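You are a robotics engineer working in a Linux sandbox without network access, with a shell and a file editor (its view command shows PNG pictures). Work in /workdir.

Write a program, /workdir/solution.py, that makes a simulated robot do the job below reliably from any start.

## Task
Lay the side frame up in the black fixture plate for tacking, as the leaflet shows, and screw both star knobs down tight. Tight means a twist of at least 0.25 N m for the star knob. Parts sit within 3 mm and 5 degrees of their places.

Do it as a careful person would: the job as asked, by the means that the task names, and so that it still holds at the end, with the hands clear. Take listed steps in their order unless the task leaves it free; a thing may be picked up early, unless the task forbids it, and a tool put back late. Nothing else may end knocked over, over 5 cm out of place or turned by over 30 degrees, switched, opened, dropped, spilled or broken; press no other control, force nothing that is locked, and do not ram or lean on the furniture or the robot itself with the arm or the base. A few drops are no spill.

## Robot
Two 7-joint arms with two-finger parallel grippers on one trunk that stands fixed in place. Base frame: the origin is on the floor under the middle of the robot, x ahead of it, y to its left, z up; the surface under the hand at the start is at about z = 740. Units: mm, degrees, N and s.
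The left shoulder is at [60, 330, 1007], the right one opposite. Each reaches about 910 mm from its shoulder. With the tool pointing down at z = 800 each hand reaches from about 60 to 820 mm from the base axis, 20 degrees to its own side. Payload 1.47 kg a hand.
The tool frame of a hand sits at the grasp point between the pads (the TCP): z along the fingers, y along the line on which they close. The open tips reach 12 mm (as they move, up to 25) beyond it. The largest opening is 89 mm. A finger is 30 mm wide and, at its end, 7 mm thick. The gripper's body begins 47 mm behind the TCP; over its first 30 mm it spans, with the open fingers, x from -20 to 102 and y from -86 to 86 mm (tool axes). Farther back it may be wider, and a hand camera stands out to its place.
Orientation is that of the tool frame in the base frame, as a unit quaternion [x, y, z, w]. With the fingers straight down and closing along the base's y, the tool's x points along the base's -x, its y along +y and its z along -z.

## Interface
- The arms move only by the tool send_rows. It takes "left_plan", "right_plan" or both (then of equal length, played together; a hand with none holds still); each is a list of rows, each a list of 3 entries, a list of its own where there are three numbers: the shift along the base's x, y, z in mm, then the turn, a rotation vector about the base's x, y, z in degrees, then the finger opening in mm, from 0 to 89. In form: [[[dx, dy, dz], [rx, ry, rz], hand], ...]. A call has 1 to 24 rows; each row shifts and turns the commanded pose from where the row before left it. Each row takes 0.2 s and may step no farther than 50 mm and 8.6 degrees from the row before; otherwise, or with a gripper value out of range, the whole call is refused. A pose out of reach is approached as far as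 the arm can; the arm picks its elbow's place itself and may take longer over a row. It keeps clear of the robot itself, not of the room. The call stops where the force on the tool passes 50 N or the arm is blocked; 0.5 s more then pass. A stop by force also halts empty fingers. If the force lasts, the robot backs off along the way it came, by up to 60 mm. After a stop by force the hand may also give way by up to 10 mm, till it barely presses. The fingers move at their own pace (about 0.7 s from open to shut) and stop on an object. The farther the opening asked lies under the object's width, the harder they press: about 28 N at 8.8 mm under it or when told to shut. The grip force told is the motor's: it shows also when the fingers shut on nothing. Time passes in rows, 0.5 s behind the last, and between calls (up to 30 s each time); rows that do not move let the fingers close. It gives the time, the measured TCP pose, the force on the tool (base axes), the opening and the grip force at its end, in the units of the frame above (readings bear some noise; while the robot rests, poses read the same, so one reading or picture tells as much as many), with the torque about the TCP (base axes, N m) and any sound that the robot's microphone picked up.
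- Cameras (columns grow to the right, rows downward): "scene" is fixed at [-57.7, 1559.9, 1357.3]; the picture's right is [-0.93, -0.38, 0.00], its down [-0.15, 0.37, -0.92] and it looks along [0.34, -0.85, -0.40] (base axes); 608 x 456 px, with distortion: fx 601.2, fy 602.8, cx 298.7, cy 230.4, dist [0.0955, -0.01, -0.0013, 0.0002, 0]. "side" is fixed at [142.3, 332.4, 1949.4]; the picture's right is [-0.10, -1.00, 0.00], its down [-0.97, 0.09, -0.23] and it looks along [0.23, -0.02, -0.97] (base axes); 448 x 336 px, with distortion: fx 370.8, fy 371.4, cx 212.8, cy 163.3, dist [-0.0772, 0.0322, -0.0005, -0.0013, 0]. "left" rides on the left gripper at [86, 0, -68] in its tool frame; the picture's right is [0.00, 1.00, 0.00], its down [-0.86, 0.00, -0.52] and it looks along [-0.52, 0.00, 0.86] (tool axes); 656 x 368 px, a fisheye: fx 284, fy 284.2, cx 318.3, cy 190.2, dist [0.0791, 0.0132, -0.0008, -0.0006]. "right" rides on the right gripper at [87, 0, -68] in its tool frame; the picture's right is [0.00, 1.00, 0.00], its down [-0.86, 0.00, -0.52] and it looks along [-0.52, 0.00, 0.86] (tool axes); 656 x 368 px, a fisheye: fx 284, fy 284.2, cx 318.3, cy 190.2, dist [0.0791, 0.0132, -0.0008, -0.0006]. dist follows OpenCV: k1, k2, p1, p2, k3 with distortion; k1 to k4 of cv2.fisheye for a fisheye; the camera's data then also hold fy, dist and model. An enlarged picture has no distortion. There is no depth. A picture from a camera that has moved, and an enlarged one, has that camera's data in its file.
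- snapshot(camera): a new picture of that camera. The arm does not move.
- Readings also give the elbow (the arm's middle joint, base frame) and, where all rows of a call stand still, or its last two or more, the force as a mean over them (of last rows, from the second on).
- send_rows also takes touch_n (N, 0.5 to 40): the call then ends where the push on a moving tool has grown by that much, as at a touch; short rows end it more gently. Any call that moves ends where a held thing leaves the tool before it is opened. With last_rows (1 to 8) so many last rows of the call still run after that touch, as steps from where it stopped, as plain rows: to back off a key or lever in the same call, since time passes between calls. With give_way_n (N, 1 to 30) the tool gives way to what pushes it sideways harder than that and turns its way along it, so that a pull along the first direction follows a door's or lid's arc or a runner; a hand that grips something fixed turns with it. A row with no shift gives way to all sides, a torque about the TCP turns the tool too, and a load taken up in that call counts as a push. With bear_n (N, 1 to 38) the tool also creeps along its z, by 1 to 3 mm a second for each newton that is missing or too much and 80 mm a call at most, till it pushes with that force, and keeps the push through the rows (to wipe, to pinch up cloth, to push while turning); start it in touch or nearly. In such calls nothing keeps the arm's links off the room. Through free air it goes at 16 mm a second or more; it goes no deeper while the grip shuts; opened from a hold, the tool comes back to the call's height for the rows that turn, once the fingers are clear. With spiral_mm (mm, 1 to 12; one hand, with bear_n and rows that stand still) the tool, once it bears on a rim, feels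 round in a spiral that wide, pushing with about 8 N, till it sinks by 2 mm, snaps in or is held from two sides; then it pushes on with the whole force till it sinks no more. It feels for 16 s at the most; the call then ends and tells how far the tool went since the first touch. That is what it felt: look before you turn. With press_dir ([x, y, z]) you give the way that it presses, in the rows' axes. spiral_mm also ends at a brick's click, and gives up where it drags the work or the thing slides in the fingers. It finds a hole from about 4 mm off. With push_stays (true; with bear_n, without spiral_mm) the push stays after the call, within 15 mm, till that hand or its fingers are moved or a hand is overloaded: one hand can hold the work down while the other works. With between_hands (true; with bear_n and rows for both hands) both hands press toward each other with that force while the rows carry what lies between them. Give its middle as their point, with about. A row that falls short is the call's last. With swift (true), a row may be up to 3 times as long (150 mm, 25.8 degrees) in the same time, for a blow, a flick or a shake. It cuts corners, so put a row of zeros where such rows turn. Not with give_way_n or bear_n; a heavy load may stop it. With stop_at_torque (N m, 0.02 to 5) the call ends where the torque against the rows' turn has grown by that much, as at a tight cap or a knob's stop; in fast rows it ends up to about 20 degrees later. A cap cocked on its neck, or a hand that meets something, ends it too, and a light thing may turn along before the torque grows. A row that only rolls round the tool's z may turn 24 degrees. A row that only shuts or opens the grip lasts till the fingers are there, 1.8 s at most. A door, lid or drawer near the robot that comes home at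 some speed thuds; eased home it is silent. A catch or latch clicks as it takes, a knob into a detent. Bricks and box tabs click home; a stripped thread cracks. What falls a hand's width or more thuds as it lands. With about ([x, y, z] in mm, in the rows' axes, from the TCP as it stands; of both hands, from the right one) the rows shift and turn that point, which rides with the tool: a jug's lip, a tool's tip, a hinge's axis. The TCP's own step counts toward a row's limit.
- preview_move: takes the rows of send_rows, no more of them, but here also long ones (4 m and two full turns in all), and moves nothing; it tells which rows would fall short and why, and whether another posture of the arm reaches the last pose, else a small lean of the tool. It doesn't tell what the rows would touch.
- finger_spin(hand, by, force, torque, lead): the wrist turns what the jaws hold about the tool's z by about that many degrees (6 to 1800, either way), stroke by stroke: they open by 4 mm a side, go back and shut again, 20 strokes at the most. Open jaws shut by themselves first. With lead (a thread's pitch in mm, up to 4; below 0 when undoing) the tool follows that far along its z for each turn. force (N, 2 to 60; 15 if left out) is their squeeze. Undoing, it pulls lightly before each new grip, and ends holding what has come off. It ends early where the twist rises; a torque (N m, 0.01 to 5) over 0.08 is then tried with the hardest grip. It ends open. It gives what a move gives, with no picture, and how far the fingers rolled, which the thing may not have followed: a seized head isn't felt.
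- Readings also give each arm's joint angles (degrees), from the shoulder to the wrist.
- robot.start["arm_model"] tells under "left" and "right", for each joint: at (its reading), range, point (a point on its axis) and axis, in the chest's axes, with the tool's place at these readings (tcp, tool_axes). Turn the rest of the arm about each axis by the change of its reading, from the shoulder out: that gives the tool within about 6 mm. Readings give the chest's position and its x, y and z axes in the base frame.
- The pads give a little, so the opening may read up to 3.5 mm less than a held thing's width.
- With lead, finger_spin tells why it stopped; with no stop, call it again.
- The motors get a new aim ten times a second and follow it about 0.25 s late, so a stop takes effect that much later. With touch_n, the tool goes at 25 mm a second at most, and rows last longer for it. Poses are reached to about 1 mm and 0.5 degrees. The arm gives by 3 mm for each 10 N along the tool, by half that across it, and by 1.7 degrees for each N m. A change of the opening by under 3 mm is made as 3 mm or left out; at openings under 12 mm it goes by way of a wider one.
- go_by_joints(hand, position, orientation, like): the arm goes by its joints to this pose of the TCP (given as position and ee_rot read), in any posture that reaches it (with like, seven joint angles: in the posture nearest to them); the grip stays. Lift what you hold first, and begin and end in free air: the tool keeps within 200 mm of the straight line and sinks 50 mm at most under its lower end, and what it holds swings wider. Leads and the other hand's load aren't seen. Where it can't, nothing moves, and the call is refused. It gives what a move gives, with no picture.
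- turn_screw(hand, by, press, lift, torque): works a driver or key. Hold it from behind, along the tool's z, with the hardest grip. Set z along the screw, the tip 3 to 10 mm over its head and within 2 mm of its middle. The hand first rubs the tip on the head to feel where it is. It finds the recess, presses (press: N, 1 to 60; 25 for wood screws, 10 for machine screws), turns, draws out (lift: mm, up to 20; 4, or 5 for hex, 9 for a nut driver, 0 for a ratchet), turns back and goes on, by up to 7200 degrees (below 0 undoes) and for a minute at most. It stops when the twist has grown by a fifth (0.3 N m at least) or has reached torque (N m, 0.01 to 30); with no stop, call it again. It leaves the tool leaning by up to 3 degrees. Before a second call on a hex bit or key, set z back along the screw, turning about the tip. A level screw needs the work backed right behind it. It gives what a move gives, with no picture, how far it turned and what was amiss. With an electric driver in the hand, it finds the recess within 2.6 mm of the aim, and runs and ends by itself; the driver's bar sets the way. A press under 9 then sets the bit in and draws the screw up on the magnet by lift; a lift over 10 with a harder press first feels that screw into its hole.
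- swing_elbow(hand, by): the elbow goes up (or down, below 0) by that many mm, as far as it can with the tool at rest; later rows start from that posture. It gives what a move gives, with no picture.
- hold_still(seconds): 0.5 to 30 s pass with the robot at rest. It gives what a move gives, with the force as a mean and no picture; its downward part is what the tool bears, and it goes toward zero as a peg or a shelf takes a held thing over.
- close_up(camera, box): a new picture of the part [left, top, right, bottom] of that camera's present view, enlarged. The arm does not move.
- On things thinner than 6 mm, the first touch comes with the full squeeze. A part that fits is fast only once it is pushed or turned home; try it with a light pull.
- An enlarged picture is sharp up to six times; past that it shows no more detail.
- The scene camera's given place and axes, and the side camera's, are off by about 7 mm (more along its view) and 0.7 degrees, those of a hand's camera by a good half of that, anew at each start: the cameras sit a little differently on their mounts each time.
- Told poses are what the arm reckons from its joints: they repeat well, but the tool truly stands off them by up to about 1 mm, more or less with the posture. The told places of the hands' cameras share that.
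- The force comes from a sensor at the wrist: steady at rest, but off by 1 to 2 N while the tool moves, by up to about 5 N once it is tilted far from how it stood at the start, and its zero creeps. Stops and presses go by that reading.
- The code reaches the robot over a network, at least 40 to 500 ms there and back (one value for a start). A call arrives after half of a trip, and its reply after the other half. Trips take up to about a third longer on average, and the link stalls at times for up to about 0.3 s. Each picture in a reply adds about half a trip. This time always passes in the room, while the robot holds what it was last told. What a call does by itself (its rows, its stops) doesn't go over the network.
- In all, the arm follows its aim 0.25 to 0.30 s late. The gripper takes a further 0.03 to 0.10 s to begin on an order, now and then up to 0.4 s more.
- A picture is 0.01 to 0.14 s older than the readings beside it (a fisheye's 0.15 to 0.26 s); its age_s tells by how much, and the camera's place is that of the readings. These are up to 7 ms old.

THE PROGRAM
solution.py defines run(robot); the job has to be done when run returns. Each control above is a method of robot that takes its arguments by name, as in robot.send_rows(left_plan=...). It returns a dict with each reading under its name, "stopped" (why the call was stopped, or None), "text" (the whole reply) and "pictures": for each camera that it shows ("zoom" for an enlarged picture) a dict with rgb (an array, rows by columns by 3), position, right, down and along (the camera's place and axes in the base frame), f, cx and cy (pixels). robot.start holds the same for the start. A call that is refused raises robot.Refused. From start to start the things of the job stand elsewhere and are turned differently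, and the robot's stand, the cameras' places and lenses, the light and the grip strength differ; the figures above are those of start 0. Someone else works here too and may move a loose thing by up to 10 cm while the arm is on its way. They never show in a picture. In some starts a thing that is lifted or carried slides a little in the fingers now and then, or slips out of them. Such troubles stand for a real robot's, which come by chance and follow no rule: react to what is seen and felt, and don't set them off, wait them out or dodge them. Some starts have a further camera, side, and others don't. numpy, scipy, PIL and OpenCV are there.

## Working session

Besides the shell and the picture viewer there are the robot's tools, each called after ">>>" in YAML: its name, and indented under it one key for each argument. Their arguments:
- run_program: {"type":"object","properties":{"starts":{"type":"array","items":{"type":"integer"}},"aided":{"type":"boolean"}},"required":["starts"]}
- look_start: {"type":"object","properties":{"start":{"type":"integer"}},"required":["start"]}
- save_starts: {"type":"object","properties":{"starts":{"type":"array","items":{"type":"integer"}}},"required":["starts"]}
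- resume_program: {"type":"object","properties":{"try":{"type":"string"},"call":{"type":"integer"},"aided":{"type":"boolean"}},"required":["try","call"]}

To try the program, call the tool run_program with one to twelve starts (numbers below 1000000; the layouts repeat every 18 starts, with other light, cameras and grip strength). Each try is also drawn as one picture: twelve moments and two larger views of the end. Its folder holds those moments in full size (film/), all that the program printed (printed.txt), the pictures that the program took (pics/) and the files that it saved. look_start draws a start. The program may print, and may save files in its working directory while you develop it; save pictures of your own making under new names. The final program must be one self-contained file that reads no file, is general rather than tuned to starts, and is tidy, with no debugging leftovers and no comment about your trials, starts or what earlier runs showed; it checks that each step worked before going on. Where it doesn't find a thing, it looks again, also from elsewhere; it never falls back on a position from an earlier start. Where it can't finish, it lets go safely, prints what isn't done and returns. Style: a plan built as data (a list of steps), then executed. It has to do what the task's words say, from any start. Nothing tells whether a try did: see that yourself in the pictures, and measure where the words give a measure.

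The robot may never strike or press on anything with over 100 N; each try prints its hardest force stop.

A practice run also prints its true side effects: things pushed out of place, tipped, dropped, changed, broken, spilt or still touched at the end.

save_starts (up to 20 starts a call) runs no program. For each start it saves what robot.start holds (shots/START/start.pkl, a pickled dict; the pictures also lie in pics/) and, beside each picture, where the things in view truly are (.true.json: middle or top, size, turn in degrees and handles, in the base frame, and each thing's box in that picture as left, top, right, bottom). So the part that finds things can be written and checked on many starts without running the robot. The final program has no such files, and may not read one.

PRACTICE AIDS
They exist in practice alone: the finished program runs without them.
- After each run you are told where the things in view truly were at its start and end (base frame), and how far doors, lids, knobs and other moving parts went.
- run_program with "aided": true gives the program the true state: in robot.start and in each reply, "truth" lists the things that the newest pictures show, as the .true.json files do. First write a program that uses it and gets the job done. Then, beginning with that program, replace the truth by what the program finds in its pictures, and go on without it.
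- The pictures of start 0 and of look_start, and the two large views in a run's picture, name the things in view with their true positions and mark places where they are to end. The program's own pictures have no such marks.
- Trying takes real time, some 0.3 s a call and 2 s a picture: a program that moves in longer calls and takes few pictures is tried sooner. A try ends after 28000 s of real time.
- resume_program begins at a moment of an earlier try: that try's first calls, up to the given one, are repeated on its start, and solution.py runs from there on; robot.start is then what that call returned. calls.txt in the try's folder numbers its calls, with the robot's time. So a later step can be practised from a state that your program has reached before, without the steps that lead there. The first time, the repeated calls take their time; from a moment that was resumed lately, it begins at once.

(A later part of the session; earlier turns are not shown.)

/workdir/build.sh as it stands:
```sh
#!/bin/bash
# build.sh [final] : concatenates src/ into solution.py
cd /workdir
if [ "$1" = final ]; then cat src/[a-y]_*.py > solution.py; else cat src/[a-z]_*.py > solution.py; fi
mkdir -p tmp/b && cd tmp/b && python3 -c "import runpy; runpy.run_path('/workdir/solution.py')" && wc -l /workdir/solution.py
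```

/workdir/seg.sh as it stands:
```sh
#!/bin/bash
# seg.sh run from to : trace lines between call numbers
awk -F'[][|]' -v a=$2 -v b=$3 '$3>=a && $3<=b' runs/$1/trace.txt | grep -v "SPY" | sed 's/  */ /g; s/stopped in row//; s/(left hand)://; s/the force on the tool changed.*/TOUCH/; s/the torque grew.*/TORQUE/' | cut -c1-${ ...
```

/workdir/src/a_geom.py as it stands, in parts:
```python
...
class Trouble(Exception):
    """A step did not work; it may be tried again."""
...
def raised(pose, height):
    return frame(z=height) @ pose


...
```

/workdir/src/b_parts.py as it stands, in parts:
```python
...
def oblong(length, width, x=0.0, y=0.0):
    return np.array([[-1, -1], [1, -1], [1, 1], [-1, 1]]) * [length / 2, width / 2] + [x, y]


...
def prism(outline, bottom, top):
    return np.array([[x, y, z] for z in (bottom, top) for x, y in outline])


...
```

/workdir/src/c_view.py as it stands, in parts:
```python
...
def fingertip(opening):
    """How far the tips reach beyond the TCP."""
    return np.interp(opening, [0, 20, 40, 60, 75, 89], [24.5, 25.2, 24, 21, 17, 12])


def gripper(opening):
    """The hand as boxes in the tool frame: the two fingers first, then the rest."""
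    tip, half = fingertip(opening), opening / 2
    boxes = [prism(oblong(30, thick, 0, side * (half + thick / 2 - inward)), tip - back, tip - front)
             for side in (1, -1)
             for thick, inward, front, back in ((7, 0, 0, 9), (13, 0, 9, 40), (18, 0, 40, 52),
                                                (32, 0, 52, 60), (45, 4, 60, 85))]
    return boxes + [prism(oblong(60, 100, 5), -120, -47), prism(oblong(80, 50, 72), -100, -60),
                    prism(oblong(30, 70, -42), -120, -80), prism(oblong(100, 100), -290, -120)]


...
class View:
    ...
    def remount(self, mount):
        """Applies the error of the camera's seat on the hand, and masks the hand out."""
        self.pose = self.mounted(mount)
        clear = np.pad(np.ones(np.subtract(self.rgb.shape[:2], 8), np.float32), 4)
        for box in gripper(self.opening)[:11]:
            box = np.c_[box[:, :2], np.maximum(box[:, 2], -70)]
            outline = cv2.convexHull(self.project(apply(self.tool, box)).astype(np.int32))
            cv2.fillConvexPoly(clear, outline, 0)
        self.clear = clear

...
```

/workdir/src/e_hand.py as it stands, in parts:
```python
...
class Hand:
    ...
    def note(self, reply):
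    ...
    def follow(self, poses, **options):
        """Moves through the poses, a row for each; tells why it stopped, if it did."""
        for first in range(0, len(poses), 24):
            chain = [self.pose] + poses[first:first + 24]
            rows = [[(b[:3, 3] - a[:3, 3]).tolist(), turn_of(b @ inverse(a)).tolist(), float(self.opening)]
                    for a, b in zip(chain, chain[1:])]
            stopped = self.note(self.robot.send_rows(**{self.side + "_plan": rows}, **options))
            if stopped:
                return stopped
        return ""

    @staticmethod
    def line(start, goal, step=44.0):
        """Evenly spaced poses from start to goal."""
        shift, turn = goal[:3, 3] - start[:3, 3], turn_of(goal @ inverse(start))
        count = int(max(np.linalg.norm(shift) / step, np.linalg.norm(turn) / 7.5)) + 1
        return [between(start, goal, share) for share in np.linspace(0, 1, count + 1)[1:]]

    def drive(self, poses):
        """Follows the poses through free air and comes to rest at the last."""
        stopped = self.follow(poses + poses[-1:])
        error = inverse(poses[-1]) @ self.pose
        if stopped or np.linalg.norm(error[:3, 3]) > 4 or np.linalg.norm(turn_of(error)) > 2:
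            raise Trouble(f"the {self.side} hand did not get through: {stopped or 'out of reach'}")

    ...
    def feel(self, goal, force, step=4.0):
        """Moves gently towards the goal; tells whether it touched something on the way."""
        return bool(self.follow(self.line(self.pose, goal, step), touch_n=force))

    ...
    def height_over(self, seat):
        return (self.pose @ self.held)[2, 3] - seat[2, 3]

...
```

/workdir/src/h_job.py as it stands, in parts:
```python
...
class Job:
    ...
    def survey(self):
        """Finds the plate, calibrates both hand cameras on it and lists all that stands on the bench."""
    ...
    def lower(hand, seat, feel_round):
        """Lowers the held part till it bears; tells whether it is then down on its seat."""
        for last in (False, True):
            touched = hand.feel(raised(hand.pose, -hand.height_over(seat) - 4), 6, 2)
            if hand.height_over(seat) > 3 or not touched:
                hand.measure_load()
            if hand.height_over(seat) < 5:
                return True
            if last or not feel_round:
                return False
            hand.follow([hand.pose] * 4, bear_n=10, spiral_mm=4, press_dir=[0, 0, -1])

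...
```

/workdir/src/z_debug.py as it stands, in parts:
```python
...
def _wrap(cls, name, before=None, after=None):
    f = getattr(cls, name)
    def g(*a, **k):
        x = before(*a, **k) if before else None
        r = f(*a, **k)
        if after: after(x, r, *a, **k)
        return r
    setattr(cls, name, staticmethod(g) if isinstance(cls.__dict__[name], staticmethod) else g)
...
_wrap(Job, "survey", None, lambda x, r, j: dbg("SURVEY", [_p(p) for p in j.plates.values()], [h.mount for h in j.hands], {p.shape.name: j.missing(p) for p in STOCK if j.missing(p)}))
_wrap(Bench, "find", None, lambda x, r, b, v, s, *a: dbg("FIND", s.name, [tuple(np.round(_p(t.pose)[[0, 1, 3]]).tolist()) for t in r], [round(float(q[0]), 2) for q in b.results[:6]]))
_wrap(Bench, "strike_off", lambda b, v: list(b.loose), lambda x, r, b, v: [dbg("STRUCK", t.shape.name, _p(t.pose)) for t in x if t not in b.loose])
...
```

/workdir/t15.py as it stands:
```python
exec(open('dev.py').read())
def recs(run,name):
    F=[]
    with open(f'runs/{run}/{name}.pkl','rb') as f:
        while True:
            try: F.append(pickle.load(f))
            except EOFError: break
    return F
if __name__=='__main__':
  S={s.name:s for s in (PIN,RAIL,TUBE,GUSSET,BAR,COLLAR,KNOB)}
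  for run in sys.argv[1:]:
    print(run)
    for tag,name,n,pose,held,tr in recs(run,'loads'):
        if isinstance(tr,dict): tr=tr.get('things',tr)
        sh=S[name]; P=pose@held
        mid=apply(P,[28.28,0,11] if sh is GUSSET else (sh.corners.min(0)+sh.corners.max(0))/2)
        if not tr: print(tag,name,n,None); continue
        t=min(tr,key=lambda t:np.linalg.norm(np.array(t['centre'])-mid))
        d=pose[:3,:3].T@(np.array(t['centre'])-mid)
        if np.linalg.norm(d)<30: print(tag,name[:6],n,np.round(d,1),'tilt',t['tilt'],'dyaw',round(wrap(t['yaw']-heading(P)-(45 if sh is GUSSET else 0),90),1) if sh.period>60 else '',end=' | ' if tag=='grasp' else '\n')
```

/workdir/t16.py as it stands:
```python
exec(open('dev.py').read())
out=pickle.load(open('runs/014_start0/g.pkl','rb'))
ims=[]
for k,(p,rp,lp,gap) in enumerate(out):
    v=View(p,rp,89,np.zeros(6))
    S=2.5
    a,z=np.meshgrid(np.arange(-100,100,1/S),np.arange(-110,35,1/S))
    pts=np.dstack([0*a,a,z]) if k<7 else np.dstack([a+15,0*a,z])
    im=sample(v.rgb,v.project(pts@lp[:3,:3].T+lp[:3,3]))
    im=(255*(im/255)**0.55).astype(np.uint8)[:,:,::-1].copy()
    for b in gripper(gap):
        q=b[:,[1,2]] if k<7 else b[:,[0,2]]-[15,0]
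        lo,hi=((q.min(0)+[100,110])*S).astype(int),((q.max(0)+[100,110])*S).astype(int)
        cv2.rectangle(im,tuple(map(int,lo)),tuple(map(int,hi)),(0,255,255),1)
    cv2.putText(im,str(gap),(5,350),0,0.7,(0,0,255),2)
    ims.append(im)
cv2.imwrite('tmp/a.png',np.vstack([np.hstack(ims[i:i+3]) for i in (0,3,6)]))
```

>>> run_program:
  starts: [0]
  aided: true

```text
start 0: the program ran to its end; ended at 43 s after 25 calls; force stops 0; side effects: none; picture: runs/015_start0/film.png
truly, at the start (base frame, mm): locating pin middle [652.0, -133.0, 782.0], turned 151.0 degrees; corner gusset middle [282.0, 575.0, 751.0], turned 131.0 degrees; locating pin middle [377.0, -133.0, 782.0], turned -85.0 degrees; corner gusset middle [406.0, 538.0, 751.0], turned -94.0 degrees; locating pin middle [643.0, 16.0, 782.0], turned 176.0 degrees; corner gusset middle [566.0, 553.0, 751.0], turned -90.0 degrees; locating pin middle [361.0, -89.0, 782.0], turned 118.0 degrees; corner gusset middle [299.0, 275.0, 751.0], turned 116.0 degrees; short cross tube middle [279.0, 55.0, 760.0], turned -24.0 degrees; short cross tube middle [317.0, -34.0, 760.0], turned 5.0 degrees; short cross tube middle [255.0, -172.0, 760.0], turned -69.0 degrees; drilled rail middle [389.0, 816.0, 760.0], turned 172.0 degrees; clamp bar middle [419.0, -4.0, 747.0], turned -95.0 degrees; thrust collar middle [457.0, 650.0, 746.0], turned 3.0 degrees; drilled rail middle [413.0, 728.0, 760.0], turned -1.0 degrees; clamp bar middle [473.0, -54.0, 747.0], turned -93.0 degrees
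truly, at the end (base frame, mm): locating pin middle [652.0, -133.0, 782.0], turned 151.0 degrees; corner gusset middle [282.0, 575.0, 751.0], turned 131.0 degrees; locating pin middle [377.0, -133.0, 782.0], turned -85.0 degrees; corner gusset middle [406.0, 538.0, 751.0], turned -94.0 degrees; locating pin middle [643.0, 16.0, 782.0], turned 176.0 degrees; corner gusset middle [566.0, 553.0, 751.0], turned -90.0 degrees; locating pin middle [361.0, -89.0, 782.0], turned 118.0 degrees; corner gusset middle [299.0, 275.0, 751.0], turned 116.0 degrees; short cross tube middle [279.0, 55.0, 760.0], turned -24.0 degrees; short cross tube middle [317.0, -34.0, 760.0], turned 5.0 degrees; short cross tube middle [255.0, -172.0, 760.0], turned -69.0 degrees; drilled rail middle [389.0, 816.0, 760.0], turned 172.0 degrees; clamp bar middle [419.0, -4.0, 747.0], turned -95.0 degrees; thrust collar middle [457.0, 650.0, 746.0], turned 3.0 degrees; drilled rail middle [413.0, 728.0, 760.0], turned -1.0 degrees; clamp bar middle [473.0, -54.0, 747.0], turned -93.0 degrees
```

```bash
cd /workdir && sed -i 's/014_start0/015_start0/' t16.py && python3 t16.py
```

```text
(no output)
```

View /workdir/tmp/a.png

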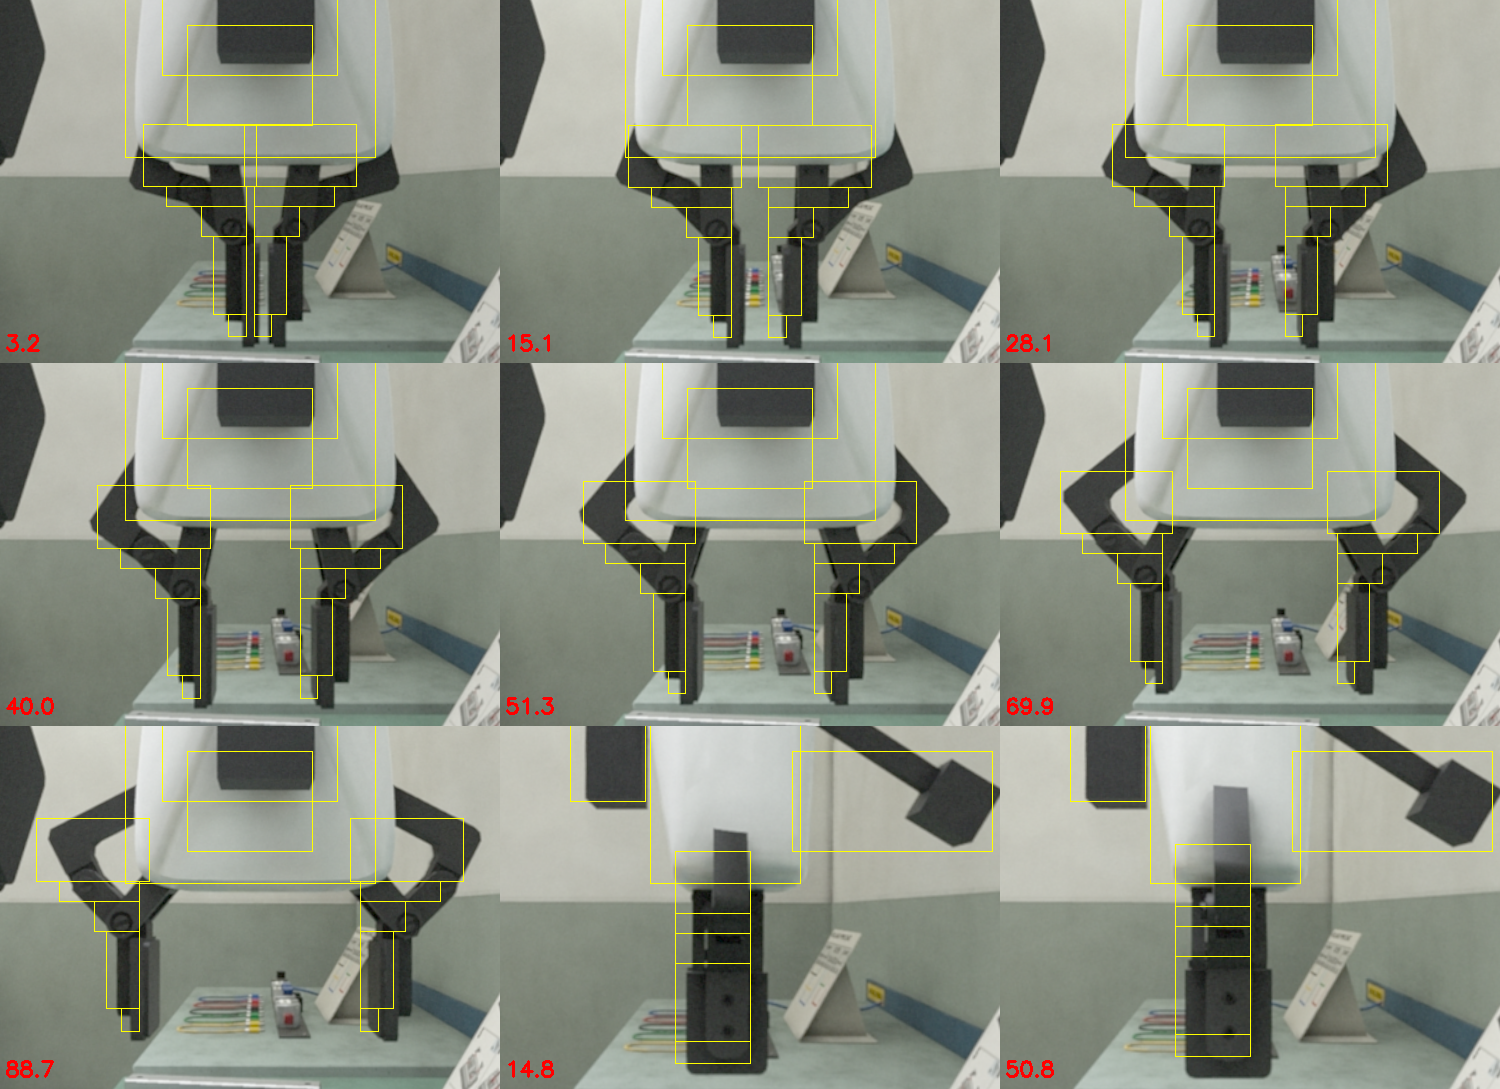

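```bash
cd /workdir && cat > ed.py <<'E'
def sub(path, a, b):
    path='/workdir/src/'+path
    s=open(path).read(); assert s.count(a)==1, (s.count(a), a); open(path,'w').write(s.replace(a,b))
E
python3 - <<'E'
from ed import sub
sub('c_view.py','''    """The hand as boxes in the tool frame: the two fingers first, then the rest."""
    tip, half = fingertip(opening), opening / 2
    boxes = [prism(oblong(30, thick, 0, side * (half + thick / 2 - inward)), tip - back, tip - front)
             for side in (1, -1)
             for thick, inward, front, back in ((7, 0, 0, 9), (13, 0, 9, 40), (18, 0, 40, 52),
                                                (32, 0, 52, 60), (45, 4, 60, 85))]
    return boxes + [prism(oblong(60, 100, 5), -120, -47), prism(oblong(80, 50, 72), -100, -60),
                    prism(oblong(30, 70, -42), -120, -80), prism(oblong(100, 100), -290, -120)]
''','''    """The hand as boxes in the tool frame: fingers, links and body, then three that its camera cannot see."""
    tip, half = fingertip(opening), opening / 2
    steps = [(30, 7, 0, 9), (30, 13, 9, 40), (30, 18, 40, 48)]
    steps += [(30 if k < 2 else 16, 18 + (34 - opening / 9) * (k + 1) / 4, 48 + (4 + opening / 21) * k, 90)
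              for k in range(4)]
    boxes = [prism(oblong(wide, thick, 0, side * (half + thick / 2)), tip - back, tip - front)
             for side in (1, -1) for wide, thick, front, back in steps]
    return boxes + [prism(oblong(60, 104, 5), -120, -47), prism(oblong(80, 50, 72), -100, -60),
                    prism(oblong(30, 70, -42), -120, -80), prism(oblong(100, 100), -290, -120)]
''')
sub('c_view.py','gripper(self.opening)[:11]','gripper(self.opening)[:-3]')
sub('e_hand.py','''            stopped = self.note(self.robot.send_rows(**{self.side + "_plan": rows}, **options))
''','''            try:
                stopped = self.note(self.robot.send_rows(**{self.side + "_plan": rows}, **options))
            except self.robot.Refused as refusal:
                raise Trouble(f"the {self.side} hand's move was refused: {refusal}") from refusal
''')
sub('e_hand.py','np.linalg.norm(turn) / 7.5','np.linalg.norm(turn) / 8.3')
sub('e_hand.py','''        stopped = self.follow(poses + poses[-1:])
''','''        stopped = self.follow([pose for a, b in zip([self.pose] + poses, poses + poses[-1:])
                               for pose in self.line(a, b, 49)])
''')
sub('h_job.py','''            touched = hand.feel(raised(hand.pose, -hand.height_over(seat) - 4), 6, 2)
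            if hand.height_over(seat) > 3 or not touched:
''','''            hand.feel(raised(hand.pose, -hand.height_over(seat) - 5), 6, 2)
            if hand.height_over(seat) > 4:
''')
sub('z_debug.py','''_wrap(Bench, "find",''','''def _state_dump(j):
    _pk.dump(dict(fixed=[(t.shape.name, t.pose) for t in j.bench.fixed], loose=[(t.shape.name, t.pose) for t in j.bench.loose], outline=j.bench.outline,
                  plates=list(j.plates.values()), mounts=[h.mount for h in j.hands], start={k: v for k, v in j.left.robot.start.items() if k != "pictures"}), open("bench.pkl", "wb"))
_wrap(Job, "survey", None, lambda x, r, j: _state_dump(j))
_wrap(Bench, "find",''')
E
./build.sh
```

```text
1329 /workdir/solution.py
```

>>> run_program:
  starts: [1,2,4,5,6,7]
  aided: true

```text
start 1: the program ran to its end; ended at 833 s after 453 calls; force stops 0; side effects: none; picture: runs/016_start1/film.png
truly, at the start (base frame, mm): locating pin middle [613.0, -160.0, 782.0], turned -148.0 degrees; corner gusset middle [286.0, 496.0, 751.0], turned -87.0 degrees; locating pin middle [578.0, 17.0, 782.0], turned -173.0 degrees; corner gusset middle [400.0, 518.0, 751.0], turned -90.0 degrees; locating pin middle [650.0, -12.0, 782.0], turned -23.0 degrees; corner gusset middle [536.0, 499.0, 751.0], turned 110.0 degrees; locating pin middle [300.0, -110.0, 782.0], turned 85.0 degrees; corner gusset middle [296.0, 267.0, 751.0], turned 168.0 degrees; short cross tube middle [295.0, -4.0, 760.0], turned -169.0 degrees; short cross tube middle [387.0, -306.0, 760.0], turned -157.0 degrees; short cross tube middle [407.0, -221.0, 760.0], turned -179.0 degrees; drilled rail middle [393.0, 619.0, 760.0], turned -1.0 degrees; clamp bar middle [407.0, -81.0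, 747.0], turned -94.0 degrees; thrust collar middle [205.0, 340.0, 746.0], turned -19.0 degrees; drilled rail middle [396.0, 724.0, 760.0], turned -16.0 degrees; clamp bar middle [471.0, -62.0, 747.0], turned -80.0 degrees
truly, at the end (base frame, mm): locating pin middle [375.0, 111.0, 789.0], turned -141.0 degrees; corner gusset middle [516.0, 370.0, 824.0], turned 0.0 degrees; locating pin middle [535.0, 111.0, 789.0], turned -165.0 degrees; corner gusset middle [515.0, 130.0, 824.0], turned -90.0 degrees; locating pin middle [535.0, 391.0, 789.0], turned 15.0 degrees; corner gusset middle [395.0, 371.0, 824.0], turned 90.0 degrees; locating pin middle [375.0, 391.0, 789.0], turned 159.0 degrees; corner gusset middle [396.0, 131.0, 824.0], turned -180.0 degrees; short cross tube middle [455.0, 391.0, 793.0], turned -180.0 degrees; short cross tube middle [455.0, 111.0, 793.0], turned -180.0 degrees; short cross tube middle [455.0, 251.0, 793.0], turned 180.0 degrees; drilled rail middle [535.0, 251.0, 793.0], turned -90.0 degrees; clamp bar middle [456.0, 189.0, 820.0], turned 0.0 degrees; thrust collar middle [205.0, 340.0, 746.0], turned -19.0 degrees; drilled rail middle [375.0, 251.0, 793.0], turned -90.0 degrees; clamp bar middle [456.0, 313.0, 820.0], turned 0.0 degrees
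collar at (0, -62) on the plate: the right hand has no free way
collar at (0, -62) on the plate: the right hand has no free way
collar at (0, -62) on the plate: the right hand has no free way
collar at (0, -62) on the plate: the right hand has no free way
collar at (0, -62) on the plate: the right hand has no free way
collar at (0, -62) on the plate: the right hand has no free way
collar at (0, -62) on the plate: the right hand has no free way
collar at (0, -62) on the plate: the right hand has no free way
Stopped: too many tries failed
Not done: collar at (0, -62) on the plate
Not done: star knob at (0, 62) on the plate
Not done: star knob at (0, -62) on the plate

start 2: the program ran to its end; ended at 1091 s after 573 calls; force stops 0; side effects: none; picture: runs/016_start2/film.png
truly, at the start (base frame, mm): locating pin middle [360.0, 42.0, 782.0], turned 161.0 degrees; corner gusset middle [262.0, 514.0, 751.0], turned -99.0 degrees; locating pin middle [567.0, 41.0, 782.0], turned -155.0 degrees; corner gusset middle [390.0, 492.0, 751.0], turned -71.0 degrees; locating pin middle [413.0, -221.0, 782.0], turned -1.0 degrees; corner gusset middle [576.0, 514.0, 751.0], turned -110.0 degrees; locating pin middle [635.0, -171.0, 782.0], turned -29.0 degrees; corner gusset middle [233.0, 237.0, 751.0], turned -35.0 degrees; short cross tube middle [214.0, 35.0, 760.0], turned 85.0 degrees; short cross tube middle [289.0, -43.0, 760.0], turned 92.0 degrees; short cross tube middle [318.0, -295.0, 760.0], turned 7.0 degrees; drilled rail middle [475.0, 608.0, 760.0], turned 0.0 degrees; clamp bar middle [423.0, -92.0, 747.0], turned -83.0 degrees; thrust collar middle [320.0, 330.0, 746.0], turned -2.0 degrees; drilled rail middle [456.0, 693.0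, 760.0], turned -5.0 degrees; clamp bar middle [482.0, -53.0, 747.0], turned -91.0 degrees
truly, at the end (base frame, mm): locating pin middle [535.0, 390.0, 789.0], turned -156.0 degrees; corner gusset middle [515.0, 131.0, 824.0], turned -90.0 degrees; locating pin middle [374.0, 390.0, 789.0], turned -107.0 degrees; corner gusset middle [394.0, 370.0, 824.0], turned 90.0 degrees; locating pin middle [535.0, 111.0, 789.0], turned 26.0 degrees; corner gusset middle [514.0, 371.0, 824.0], turned 0.0 degrees; locating pin middle [375.0, 110.0, 789.0], turned -29.0 degrees; corner gusset middle [396.0, 131.0, 824.0], turned 180.0 degrees; short cross tube middle [455.0, 250.0, 793.0], turned 180.0 degrees; short cross tube middle [455.0, 390.0, 793.0], turned 180.0 degrees; short cross tube middle [455.0, 110.0, 793.0], turned 0.0 degrees; drilled rail middle [535.0, 250.0, 793.0], turned -90.0 degrees; clamp bar middle [455.0, 312.0, 820.0], turned 0.0 degrees; thrust collar middle [455.0, 189.0, 833.0], turned -3.0 degrees; drilled rail middle [375.0, 250.0, 793.0], turned -90.0 degrees; clamp bar middle [454.0, 188.0, 820.0], turned 0.0 degrees
clamp bar at (0, 62) on the plate: the clamp bar slipped out of the fingers
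collar at (0, 62) on the plate: the collar is no longer where it was
collar at (0, 62) on the plate: the collar is no longer where it was
star knob at (0, -62) on the plate: the left hand has no free way
star knob at (0, -62) on the plate: the left hand has no free way
star knob at (0, -62) on the plate: the left hand has no free way
star knob at (0, -62) on the plate: the left hand has no free way
star knob at (0, -62) on the plate: the left hand has no free way
star knob at (0, -62) on the plate: the left hand has no free way
star knob at (0, -62) on the plate: the left hand has no free way
star knob at (0, -62) on the plate: the left hand has no free way
Stopped: too many tries failed
Not done: star knob at (0, -62) on the plate

start 4: the program ran to its end; ended at 1066 s after 611 calls; force stops 0; side effects: none; picture: runs/016_start4/film.png
truly, at the start (base frame, mm): locating pin middle [641.0, -264.0, 782.0], turned -43.0 degrees; corner gusset middle [421.0, 524.0, 751.0], turned -101.0 degrees; locating pin middle [608.0, -214.0, 782.0], turned 115.0 degrees; corner gusset middle [739.0, 506.0, 751.0], turned 175.0 degrees; locating pin middle [551.0, 34.0, 782.0], turned 95.0 degrees; corner gusset middle [606.0, 513.0, 751.0], turned 61.0 degrees; locating pin middle [732.0, 71.0, 782.0], turned 175.0 degrees; corner gusset middle [410.0, 278.0, 751.0], turned -76.0 degrees; short cross tube middle [450.0, -14.0, 760.0], turned 1.0 degrees; short cross tube middle [488.0, -89.0, 760.0], turned 0.0 degrees; short cross tube middle [519.0, -194.0, 760.0], turned -111.0 degrees; drilled rail middle [569.0, 612.0, 760.0], turned -1.0 degrees; clamp bar middle [797.0, -103.0, 747.0], turned -50.0 degrees; thrust collar middle [744.0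, 292.0, 746.0], turned -99.0 degrees; drilled rail middle [568.0, 731.0, 760.0], turned 6.0 degrees; clamp bar middle [633.0, -89.0, 747.0], turned -88.0 degrees
truly, at the end (base frame, mm): locating pin middle [641.0, -264.0, 782.0], turned -43.0 degrees; corner gusset middle [421.0, 524.0, 751.0], turned -101.0 degrees; locating pin middle [479.0, -111.0, 782.0], turned 135.0 degrees; corner gusset middle [739.0, 506.0, 751.0], turned 175.0 degrees; locating pin middle [685.0, 390.0, 789.0], turned 126.0 degrees; corner gusset middle [606.0, 513.0, 751.0], turned 61.0 degrees; locating pin middle [685.0, 110.0, 789.0], turned 175.0 degrees; corner gusset middle [410.0, 278.0, 751.0], turned -76.0 degrees; short cross tube middle [448.0, -7.0, 760.0], turned 8.0 degrees; short cross tube middle [499.0, -43.0, 760.0], turned 18.0 degrees; short cross tube middle [519.0, -194.0, 760.0], turned -111.0 degrees; drilled rail middle [569.0, 612.0, 760.0], turned -1.0 degrees; clamp bar middle [797.0, -103.0, 747.0], turned -50.0 degrees; thrust collar middle [744.0, 292.0, 746.0], turned -99.0 degrees; drilled rail middle [568.0, 731.0, 760.0], turned 6.0 degrees; clamp bar middle [633.0, -89.0, 747.0], turned -88.0 degrees
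pin at (80, -140) on the plate: the pin is no longer where it was
pin at (80, -140) on the plate: the left hand did not get through: out of reach
Stopped: too many tries failed
Not done: pin at (80, -140) on the plate
Not done: pin at (-80, 140) on the plate
Not done: pin at (-80, -140) on the plate
Not done: rail at (80, 0) on the plate
Not done: rail at (-80, 0) on the plate
Not done: cross tube at (0, 140) on the plate
Not done: cross tube at (0, 0) on the plate
Not done: cross tube at (0, -140) on the plate
Not done: gusset at (80, 140) on the plate
Not done: gusset at (80, -140) on the plate
Not done: gusset at (-80, 140) on the plate
Not done: gusset at (-80, -140) on the plate
Not done: clamp bar at (0, 62) on the plate
Not done: clamp bar at (0, -62) on the plate
Not done: collar at (0, 62) on the plate
Not done: collar at (0, -62) on the plate
Not done: star knob at (0, 62) on the plate
Not done: star knob at (0, -62) on the plate

start 5: the program ran to its end; ended at 1533 s after 1002 calls; force stops 0; side effects: none; picture: runs/016_start5/film.png
truly, at the start (base frame, mm): locating pin middle [687.0, 105.0, 782.0], turned 22.0 degrees; corner gusset middle [389.0, 351.0, 751.0], turned 10.0 degrees; locating pin middle [383.0, 56.0, 782.0], turned -106.0 degrees; corner gusset middle [508.0, 400.0, 751.0], turned -109.0 degrees; locating pin middle [403.0, -255.0, 782.0], turned -71.0 degrees; corner gusset middle [620.0, 421.0, 751.0], turned -88.0 degrees; locating pin middle [506.0, -146.0, 782.0], turned 171.0 degrees; corner gusset middle [374.0, 136.0, 751.0], turned 169.0 degrees; short cross tube middle [428.0, -383.0, 760.0], turned -119.0 degrees; short cross tube middle [399.0, -97.0, 760.0], turned -4.0 degrees; short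 cross tube middle [742.0, -332.0, 760.0], turned -177.0 degrees; drilled rail middle [469.0, 508.0, 760.0], turned -2.0 degrees; clamp bar middle [325.0, -245.0, 747.0], turned -93.0 degrees; thrust collar middle [311.0, 301.0, 746.0], turned 113.0 degrees; drilled rail middle [492.0, 600.0, 760.0], turned 178.0 degrees; clamp bar middle [572.0, -219.0, 747.0], turned -90.0 degrees
truly, at the end (base frame, mm): locating pin middle [475.0, 290.0, 789.0], turned 38.0 degrees; corner gusset middle [389.0, 351.0, 751.0], turned 10.0 degrees; locating pin middle [410.0, 7.0, 749.0], turned 48.0 degrees; corner gusset middle [508.0, 400.0, 751.0], turned -109.0 degrees; locating pin middle [635.0, 11.0, 789.0], turned -44.0 degrees; corner gusset middle [620.0, 421.0, 751.0], turned -88.0 degrees; locating pin middle [635.0, 291.0, 789.0], turned -144.0 degrees; corner gusset middle [374.0, 136.0, 751.0], turned 169.0 degrees; short cross tube middle [428.0, -383.0, 760.0], turned -119.0 degrees; short cross tube middle [399.0, -97.0, 760.0], turned -4.0 degrees; short cross tube middle [742.0, -332.0, 760.0], turned -177.0 degrees; drilled rail middle [469.0, 508.0, 760.0], turned -2.0 degrees; clamp bar middle [325.0, -245.0, 747.0], turned -93.0 degrees; thrust collar middle [311.0, 301.0, 746.0], turned 113.0 degrees; drilled rail middle [492.0, 600.0, 760.0], turned 178.0 degrees; clamp bar middle [572.0, -219.0, 747.0], turned -90.0 degrees
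pin at (80, 140) on the plate: the pin slipped out of the fingers
pin at (-80, -140) on the plate: the pin slipped out of the fingers
pin at (-80, -140) on the plate: no pin can be taken
pin at (-80, -140) on the plate: no pin can be taken
pin at (-80, -140) on the plate: no pin can be taken
pin at (-80, -140) on the plate: no pin can be taken
pin at (-80, -140) on the plate: no pin can be taken
pin at (-80, -140) on the plate: no pin can be taken
pin at (-80, -140) on the plate: no pin can be taken
Stopped: too many tries failed
Not done: pin at (-80, -140) on the plate
Not done: rail at (80, 0) on the plate
Not done: rail at (-80, 0) on the plate
Not done: cross tube at (0, 140) on the plate
Not done: cross tube at (0, 0) on the plate
Not done: cross tube at (0, -140) on the plate
Not done: gusset at (80, 140) on the plate
Not done: gusset at (80, -140) on the plate
Not done: gusset at (-80, 140) on the plate
Not done: gusset at (-80, -140) on the plate
Not done: clamp bar at (0, 62) on the plate
Not done: clamp bar at (0, -62) on the plate
Not done: collar at (0, 62) on the plate
Not done: collar at (0, -62) on the plate
Not done: star knob at (0, 62) on the plate
Not done: star knob at (0, -62) on the plate

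start 6: the program ran to its end; ended at 1207 s after 641 calls; force stops 0; side effects: none; picture: runs/016_start6/film.png
truly, at the start (base frame, mm): locating pin middle [589.0, 113.0, 782.0], turned -92.0 degrees; corner gusset middle [265.0, 488.0, 751.0], turned -33.0 degrees; locating pin middle [411.0, -275.0, 782.0], turned 119.0 degrees; corner gusset middle [391.0, 506.0, 751.0], turned -74.0 degrees; locating pin middle [554.0, 26.0, 782.0], turned 60.0 degrees; corner gusset middle [584.0, 496.0, 751.0], turned 178.0 degrees; locating pin middle [580.0, -233.0, 782.0], turned 95.0 degrees; corner gusset middle [279.0, 247.0, 751.0], turned -131.0 degrees; short cross tube middle [282.0, -7.0, 760.0], turned -5.0 degrees; short cross tube middle [314.0, -129.0, 760.0], turned 9.0 degrees; short cross tube middle [321.0, -226.0, 760.0], turned 141.0 degrees; drilled rail middle [402.0, 603.0, 760.0], turned 1.0 degrees; clamp bar middle [423.0, -88.0, 747.0], turned -95.0 degrees; thrust collar middle [486.0, 520.0, 746.0], turned 107.0 degrees; drilled rail middle [446.0, 785.0, 760.0], turned 139.0 degrees; clamp bar middle [469.0, -86.0, 747.0], turned -90.0 degrees
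truly, at the end (base frame, mm): locating pin middle [535.0, 110.0, 789.0], turned -92.0 degrees; corner gusset middle [396.0, 371.0, 824.0], turned 90.0 degrees; locating pin middle [375.0, 390.0, 789.0], turned -165.0 degrees; corner gusset middle [516.0, 370.0, 824.0], turned 0.0 degrees; locating pin middle [535.0, 390.0, 789.0], turned 105.0 degrees; corner gusset middle [516.0, 131.0, 824.0], turned -90.0 degrees; locating pin middle [375.0, 110.0, 789.0], turned 134.0 degrees; corner gusset middle [395.0, 129.0, 824.0], turned -180.0 degrees; short cross tube middle [456.0, 251.0, 793.0], turned 0.0 degrees; short cross tube middle [454.0, 110.0, 793.0], turned 0.0 degrees; short cross tube middle [456.0, 391.0, 793.0], turned 180.0 degrees; drilled rail middle [536.0, 250.0, 793.0], turned -90.0 degrees; clamp bar middle [455.0, 311.0, 820.0], turned 0.0 degrees; thrust collar middle [455.0, 313.0, 833.0], turned 76.0 degrees; drilled rail middle [374.0, 250.0, 793.0], turned 90.0 degrees; clamp bar middle [456.0, 189.0, 820.0], turned 0.0 degrees
cross tube at (0, 140) on the plate: the fingers met something on their way to the cross tube
cross tube at (0, 140) on the plate: the cross tube is no longer where it was
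gusset at (-80, -140) on the plate: the right hand did not get through: out of reach

start 7: the program ran to its end; ended at 774 s after 427 calls; force stops 0; side effects: none; picture: runs/016_start7/film.png
truly, at the start (base frame, mm): locating pin middle [607.0, -104.0, 782.0], turned -140.0 degrees; corner gusset middle [276.0, 517.0, 751.0], turned 77.0 degrees; locating pin middle [498.0, -71.0, 782.0], turned 20.0 degrees; corner gusset middle [380.0, 529.0, 751.0], turned -91.0 degrees; locating pin middle [230.0, -216.0, 782.0], turned 137.0 degrees; corner gusset middle [557.0, 497.0, 751.0], turned -142.0 degrees; locating pin middle [473.0, -174.0, 782.0], turned -130.0 degrees; corner gusset middle [266.0, 259.0, 751.0], turned 2.0 degrees; short cross tube middle [323.0, -20.0, 760.0], turned 7.0 degrees; short cross tube middle [281.0, -146.0, 760.0], turned 9.0 degrees; short cross tube middle [375.0, -271.0, 760.0], turned 167.0 degrees; drilled rail middle [397.0, 608.0, 760.0], turned 0.0 degrees; clamp bar middle [419.0, -64.0, 747.0], turned -93.0 degrees; thrust collar middle [227.0, 400.0, 746.0], turned 128.0 degrees; drilled rail middle [448.0, 726.0, 760.0], turned -1.0 degrees; clamp bar middle [622.0, 35.0, 747.0], turned -91.0 degrees
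truly, at the end (base frame, mm): locating pin middle [375.0, 110.0, 789.0], turned -137.0 degrees; corner gusset middle [516.0, 369.0, 824.0], turned 0.0 degrees; locating pin middle [535.0, 110.0, 789.0], turned 40.0 degrees; corner gusset middle [516.0, 130.0, 824.0], turned -90.0 degrees; locating pin middle [535.0, 390.0, 789.0], turned -144.0 degrees; corner gusset middle [396.0, 370.0, 824.0], turned 90.0 degrees; locating pin middle [375.0, 390.0, 789.0], turned -70.0 degrees; corner gusset middle [394.0, 129.0, 824.0], turned 180.0 degrees; short cross tube middle [455.0, 250.0, 793.0], turned 0.0 degrees; short cross tube middle [454.0, 110.0, 793.0], turned 1.0 degrees; short cross tube middle [455.0, 390.0, 793.0], turned -180.0 degrees; drilled rail middle [536.0, 249.0, 793.0], turned -90.0 degrees; clamp bar middle [456.0, 311.0, 820.0], turned 0.0 degrees; thrust collar middle [227.0, 400.0, 746.0], turned 128.0 degrees; drilled rail middle [374.0, 250.0, 793.0], turned -90.0 degrees; clamp bar middle [456.0, 187.0, 820.0], turned 0.0 degrees
collar at (0, -62) on the plate: the left hand has no free way
collar at (0, -62) on the plate: the left hand has no free way
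collar at (0, -62) on the plate: the left hand has no free way
collar at (0, -62) on the plate: the left hand has no free way
collar at (0, -62) on the plate: the left hand has no free way
collar at (0, -62) on the plate: the left hand has no free way
collar at (0, -62) on the plate: the left hand has no free way
collar at (0, -62) on the plate: the left hand has no free way
Stopped: too many tries failed
Not done: collar at (0, -62) on the plate
Not done: star knob at (0, 62) on the plate
Not done: star knob at (0, -62) on the plate
```

```bash
cd /workdir; f(){ grep "CHOOSE\|RECOVER\|DRIVE\|FIND\|STRUCK\|SURVEY" runs/$1/trace.txt | sed 's/  */ /g' | cut -c1-${2:-140}; }; echo 1; f 016_start1 | grep -B4 -m1 RECOVER; tail -3 runs/016_start1/trace.txt | cut -c1-140; echo 2; f 016_start2 | grep -A22 -m1 RECOVER; echo 7;  f 016_start7 | grep -B4 -m1 RECOVER; echo 4; f 016_start4 | grep -v "^.107\|^.10" | head -40; echo 6;  f 016_start6 | grep -B3 -A3 RECOVER
```

```text
1
[724|406] CHOOSE left direct 1.6 pick [219.9 -97.2 767.4 105. 0. ] 36 put [454.9 312.9 854.4 179.9 0. ] 36
[735|410] CHOOSE left direct 1.6 pick [216.9 -96.6 767.4 105. 0. ] 36 put [454.9 312.9 854.4 179.9 0. ] 36
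[774|435] CHOOSE right direct 13.1 pick [ 206.9 339.6 767.4 -105. 0. ] 36 put [ 456.5 188.4 854.4 -134.8 0. ] 36
[788|439] CHOOSE right direct 13.1 pick [ 206.6 340. 767.4 -105. 0. ] 36 put [ 456.5 188.4 854.4 -134.8 0. ] 36
[788|439] RECOVER the right hand has no free way
[822|453] CHOOSE right direct 13.1 pick [ 206.9  340.1  767.4 -105.     0. ] 36 put [ 456.5  188.4  854.4 -134.8    0. ] 36
[830|454]     . r [ 489.1 -485.6 1017.7 -118.8    7.6] J [ 19  -6 -40 114   4  70 -84] F [ 0.1 -0.4 -0.1] M 0.01 gap 88.8 
[833|455]     . r [ 299.8 -640.4 1070.  -129.9    0.2] J [  2 -25 -44 116 -17  83 -87] F [ 0.2 -0.2  0.1] M 0.0 gap 88.8 
2
[719|390] RECOVER the clamp bar slipped out of the fingers
[723|393] FIND clamp bar [(425.0, -92.0, -76.0)] [0.95, 0.24, 0.22]
[723|393] CHOOSE left direct 5.5 pick [425.2 -92.1 767.6 104.2 0. ] 33 put [453.8 312.1 840.6 180. 0. ] 33
[727|395] CHOOSE left direct 5.5 pick [425.4 -92.4 767.6 104.1 0. ] 33 put [453.8 312.1 840.6 180. 0. ] 33
[763|416] CHOOSE left direct 14.9 pick [483.5 -53.6 767.6 88.8 0. ] 28 put [453.8 188.1 840.6 180. 0. ] 33
[767|418] CHOOSE left direct 11.0 pick [481.2 -52.3 767.6 88.6 0. ] 33 put [453.8 188.1 840.6 180. 0. ] 33
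[800|436] CHOOSE left direct 1.6 pick [213.7 -62.2 767.4 105. 0. ] 36 put [453.8 312.1 854.4 165. 0. ] 36
[811|440] CHOOSE left direct 1.6 pick [212.5 -61.7 767.4 105. 0. ] 36 put [453.8 312.1 854.4 165. 0. ] 36
[816|442] RECOVER the collar is no longer where it was
[821|446] FIND collar [(212.0, -62.0, -0.0)] [0.85]
[821|446] CHOOSE left direct 1.6 pick [212.3 -61.9 767.4 105. 0. ] 36 put [453.8 312.1 854.4 165. 0. ] 36
[831|450] CHOOSE left direct 1.6 pick [212.6 -61.9 767.4 105. 0. ] 36 put [453.8 312.1 854.4 165. 0. ] 36
[836|452] RECOVER the collar is no longer where it was
[841|456] FIND collar [(212.0, -62.0, -0.0)] [0.88]
[841|456] CHOOSE left direct 1.6 pick [212. -62. 767.4 105. 0. ] 36 put [453.8 312.1 854.4 165. 0. ] 36
[850|460] CHOOSE left direct 1.6 pick [212.3 -62. 767.4 105. 0. ] 36 put [453.8 312.1 854.4 165. 0. ] 36
[882|477] CHOOSE right direct 19.1 pick [312.3 329.4 769.6 180. 10. ] 36 put [ 447.7 188.2 856.6 -179.8 10. ] 36
[899|483] CHOOSE right direct 19.1 pick [312.6 330.1 769.6 180. 10. ] 36 put [ 447.7 188.2 856.6 -179.8 10. ] 36
[934|505] CHOOSE left direct 2.1 pick [283.6 120.8 772.1 5. 0. ] 49.3 put [453.8 312.1 881.1 -60. 0. ] 49.3
[950|511] CHOOSE left direct 0.9 pick [282.4 121.6 772.1 125.1 0. ] 49.3 put [453.8 312.1 881.1 -60. 0. ] 49.3
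[1074|572] CHOOSE left FERRY 15.2 pick [266.2 352.6 775.8 69.7 20. ] 49.3 put [380. 493.1 775.8 90. 20. ] 49.3
[1078|574] CHOOSE left FERRY 15.1 pick [265.5 347.4 775.8 -64.1 20. ] 49.3 put [302.7 528.4 775.8 -30. 20. ] 49.3
[1078|574] RECOVER the left hand has no free way
7
[691|388] CHOOSE left direct 6.2 pick [622. 34. 767.6 88.5 0. ] 33 put [ 455.1 187.2 840.6 -180. 0. ] 33
[719|405] CHOOSE left direct 7.0 pick [312.6 134.3 767.4 -0. 0. ] 36 put [449. 307.7 854.4 30. 0. ] 36
[726|409] CHOOSE left direct 7.0 pick [314.3 134.6 767.4 -0. 0. ] 36 put [449. 307.7 854.4 30. 0. ] 36
[764|428] CHOOSE left direct 12.5 pick [ 228. 400. 770.9 -150. 19. ] 36 put [ 458.3 187.2 857.9 -180. 19. ] 36
[764|428] RECOVER the left hand has no free way
4
[85|50] FIND pin rack [(682.0, -77.0, -90.0)] [0.87]
[85|50] FIND rail [(568.0, 730.0, 6.0), (569.0, 612.0, -1.0)] [0.78, 0.74, 0.26, 0.24, 0.18, 0.12]
[85|50] FIND cross tube [(490.0, -88.0, -0.0), (450.0, -13.0, 1.0), (522.0, -193.0, 69.0)] [0.95, 0.92, 0.9, 0.37, 0.3, 0.21]
[85|50] FIND gusset [(598.0, 541.0, -74.0), (434.0, 264.0, 149.0), (717.0, 488.0, 40.0), (437.0, 502.0, 124.0)] [0.76, 0.74, 0.68, 0.68, 0.1
[85|50] FIND clamp bar [(800.0, -103.0, -50.0), (636.0, -88.0, -88.0)] [0.99, 0.98, 0.24, 0.22]
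[85|50] FIND collar [(475.0, 156.0, -0.0), (744.0, 292.0, -0.0)] [0.98, 0.79]
[85|50] FIND star knob [(398.0, 164.0, -4.0), (463.0, 415.0, 20.0)] [0.85, 0.83, 0.16]
[85|50] FIND pin [(734.0, 72.0, -0.0), (610.0, -213.0, -0.0), (644.0, -263.0, -0.0), (551.0, 34.0, -0.0)] [0.92, 0.85, 0.83, 0.66, 0.42, 0.0
[85|50] SURVEY [array([604.8, 250.6, 740. , -0. , 0. ]), array([606.8, 250. , 740. , -0.1, 0. ])] [array([ 2.8 , -0.32, -2.88, -0.3 , 0.69, 
[85|50] CHOOSE left direct 0.1 pick [551.1 34.2 802.8 150. 0. ] 21 put [684.9 390.5 809.8 180. 0. ] 21
[138|72] CHOOSE left direct 5.1 pick [731.7 72.1 805.9 165. 15. ] 21 put [682.2 111.2 812.9 165. 15. ] 21
[144|76] CHOOSE left direct 5.1 pick [728.7 72.3 805.9 165. 15. ] 21 put [682.2 111.2 812.9 165. 15. ] 21
[146|78] RECOVER the pin is no longer where it was
[148|80] FIND pin [(731.0, 72.0, -0.0)] [0.86, 0.1, 0.07, 0.07]
[148|80] CHOOSE left direct 5.1 pick [728.4 72.4 805.9 165. 15. ] 21 put [682.2 111.2 812.9 165. 15. ] 21
[151|82] CHOOSE left direct 5.1 pick [728.6 72. 805.9 165. 15. ] 21 put [682.2 111.2 812.9 165. 15. ] 21
[171|95] DRIVE the left hand did not get through: out of reach goal [682.7 110.8 875.2 164.7 15.2] n 5 [19.65 31.65 0. 93.81 -1.72 39.39 5.5
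[171|95] RECOVER the left hand did not get through: out of reach
[176|99] FIND pin [] [0.36, 0.26, 0.21, 0.06, 0.05, 0.03]
[179|101] FIND pin [] [0.36, 0.21, 0.06, 0.06, 0.05, 0.03]
[182|103] FIND pin [] [0.21, 0.21, 0.06, 0.05, 0.03, 0.03]
[186|105] FIND pin [] [0.21, 0.21, 0.12, 0.05, 0.03, 0.03]
[189|107] FIND pin [] [0.21, 0.21, 0.1, 0.05, 0.03, 0.03]
[191|109] FIND pin [] [0.21, 0.21, 0.12, 0.05, 0.03, 0.03]
[194|111] FIND pin [] [0.21, 0.12, 0.11, 0.03, 0.02, 0.0]
[198|113] FIND pin [] [0.21, 0.11, 0.06, 0.03, 0.02, 0.0]
[204|117] FIND pin [] [0.21, 0.11, 0.06, 0.03, 0.02, 0.0]
[207|119] FIND pin [] [0.21, 0.11, 0.06, 0.03, 0.02, 0.0]
[218|123] FIND pin [] [0.21, 0.12, 0.11, 0.11, 0.07, 0.06]
[221|125] FIND pin [] [0.21, 0.12, 0.11, 0.11, 0.07, 0.06]
[225|127] FIND pin [] [0.16, 0.12, 0.11, 0.07, 0.07, 0.06]
[228|129] FIND pin [] [0.16, 0.11, 0.07, 0.07, 0.06, 0.0]
[231|131] FIND pin [] [0.16, 0.12, 0.11, 0.07, 0.07, 0.06]
[236|135] FIND pin [] [0.16, 0.12, 0.11, 0.07, 0.07, 0.06]
[239|137] FIND pin [] [0.28, 0.15, 0.12, 0.11, 0.06, 0.04]
[243|139] FIND pin [] [0.28, 0.15, 0.12, 0.11, 0.06, 0.04]
[246|141] FIND pin [] [0.28, 0.15, 0.12, 0.11, 0.06, 0.04]
[249|143] FIND pin [] [0.28, 0.15, 0.12, 0.11, 0.06, 0.04]
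[249|143] CHOOSE right FERRY 0.0 pick [ 610.5 -213.2 802.8 -165. 0. ] 21 put [ 420. -150. 802.8 -150. 0. ] 21
[260|149] FIND pin [] [0.03]
6
[346|173] CHOOSE left direct 1.0 pick [447.2 786.6 782. -41.5 0. ] 51 put [375.4 250.7 815. -90. 0. ] 51
[384|194] CHOOSE left direct 0.5 pick [ 321.7 -228.1 784. 141.1 0. ] 51 put [455.5 390.7 817. 180. 0. ] 51
[393|198] CHOOSE left direct 0.5 pick [ 320.9 -226.3 784. 141.2 0. ] 51 put [455.5 390.7 817. 180. 0. ] 51
[402|203] RECOVER the fingers met something on their way to the cross tube
[404|204] CHOOSE left direct 0.5 pick [ 320.8 -226. 784. 141.2 0. ] 51 put [455.5 390.7 817. 180. 0. ] 51
[408|207] STRUCK cross tube [ 320.8 -226. 740. -38.8 0. ]
[408|207] RECOVER the cross tube is no longer where it was
[410|209] FIND cross tube [(264.0, -230.0, -38.0)] [0.96, 0.13, 0.05]
[410|209] CHOOSE left direct 0.6 pick [ 264.2 -230.5 784. 141.5 0. ] 51 put [455.5 390.7 817. 180. 0. ] 51
[414|211] CHOOSE left direct 0.6 pick [ 264.1 -230.7 784. 141.4 0. ] 51 put [455.5 390.7 817. 180. 0. ] 51
--
[670|359] CHOOSE right direct 13.9 pick [ 278.7 251.7 770.1 -175.7 0. ] 15 put [398.5 131.5 843.1 135. 0. ] 15
[684|365] CHOOSE right direct 13.9 pick [ 279.6 249.6 770.1 -175.5 0. ] 15 put [398.5 131.5 843.1 135. 0. ] 15
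[686|366] DRIVE the right hand did not get through: out of reach goal [ 279.6 249.6 825.1 -175.5 0. ] n 5 [69.25 37.47 0. 88.04 -0. 54.5 64.
[686|366] RECOVER the right hand did not get through: out of reach
[686|366] CHOOSE right direct 13.9 pick [ 279.6 249.6 770.1 -175.5 0. ] 15 put [398.5 131.5 843.1 135. 0. ] 15
[688|368] CHOOSE right direct 13.9 pick [ 279.7 249.7 770.1 -175.5 0. ] 15 put [398.5 131.5 843.1 135. 0. ] 15
[718|388] CHOOSE left direct 10.8 pick [423.6 -89.7 767.6 85. 0. ] 33 put [455.5 312.7 840.6 180. 0. ] 33
```

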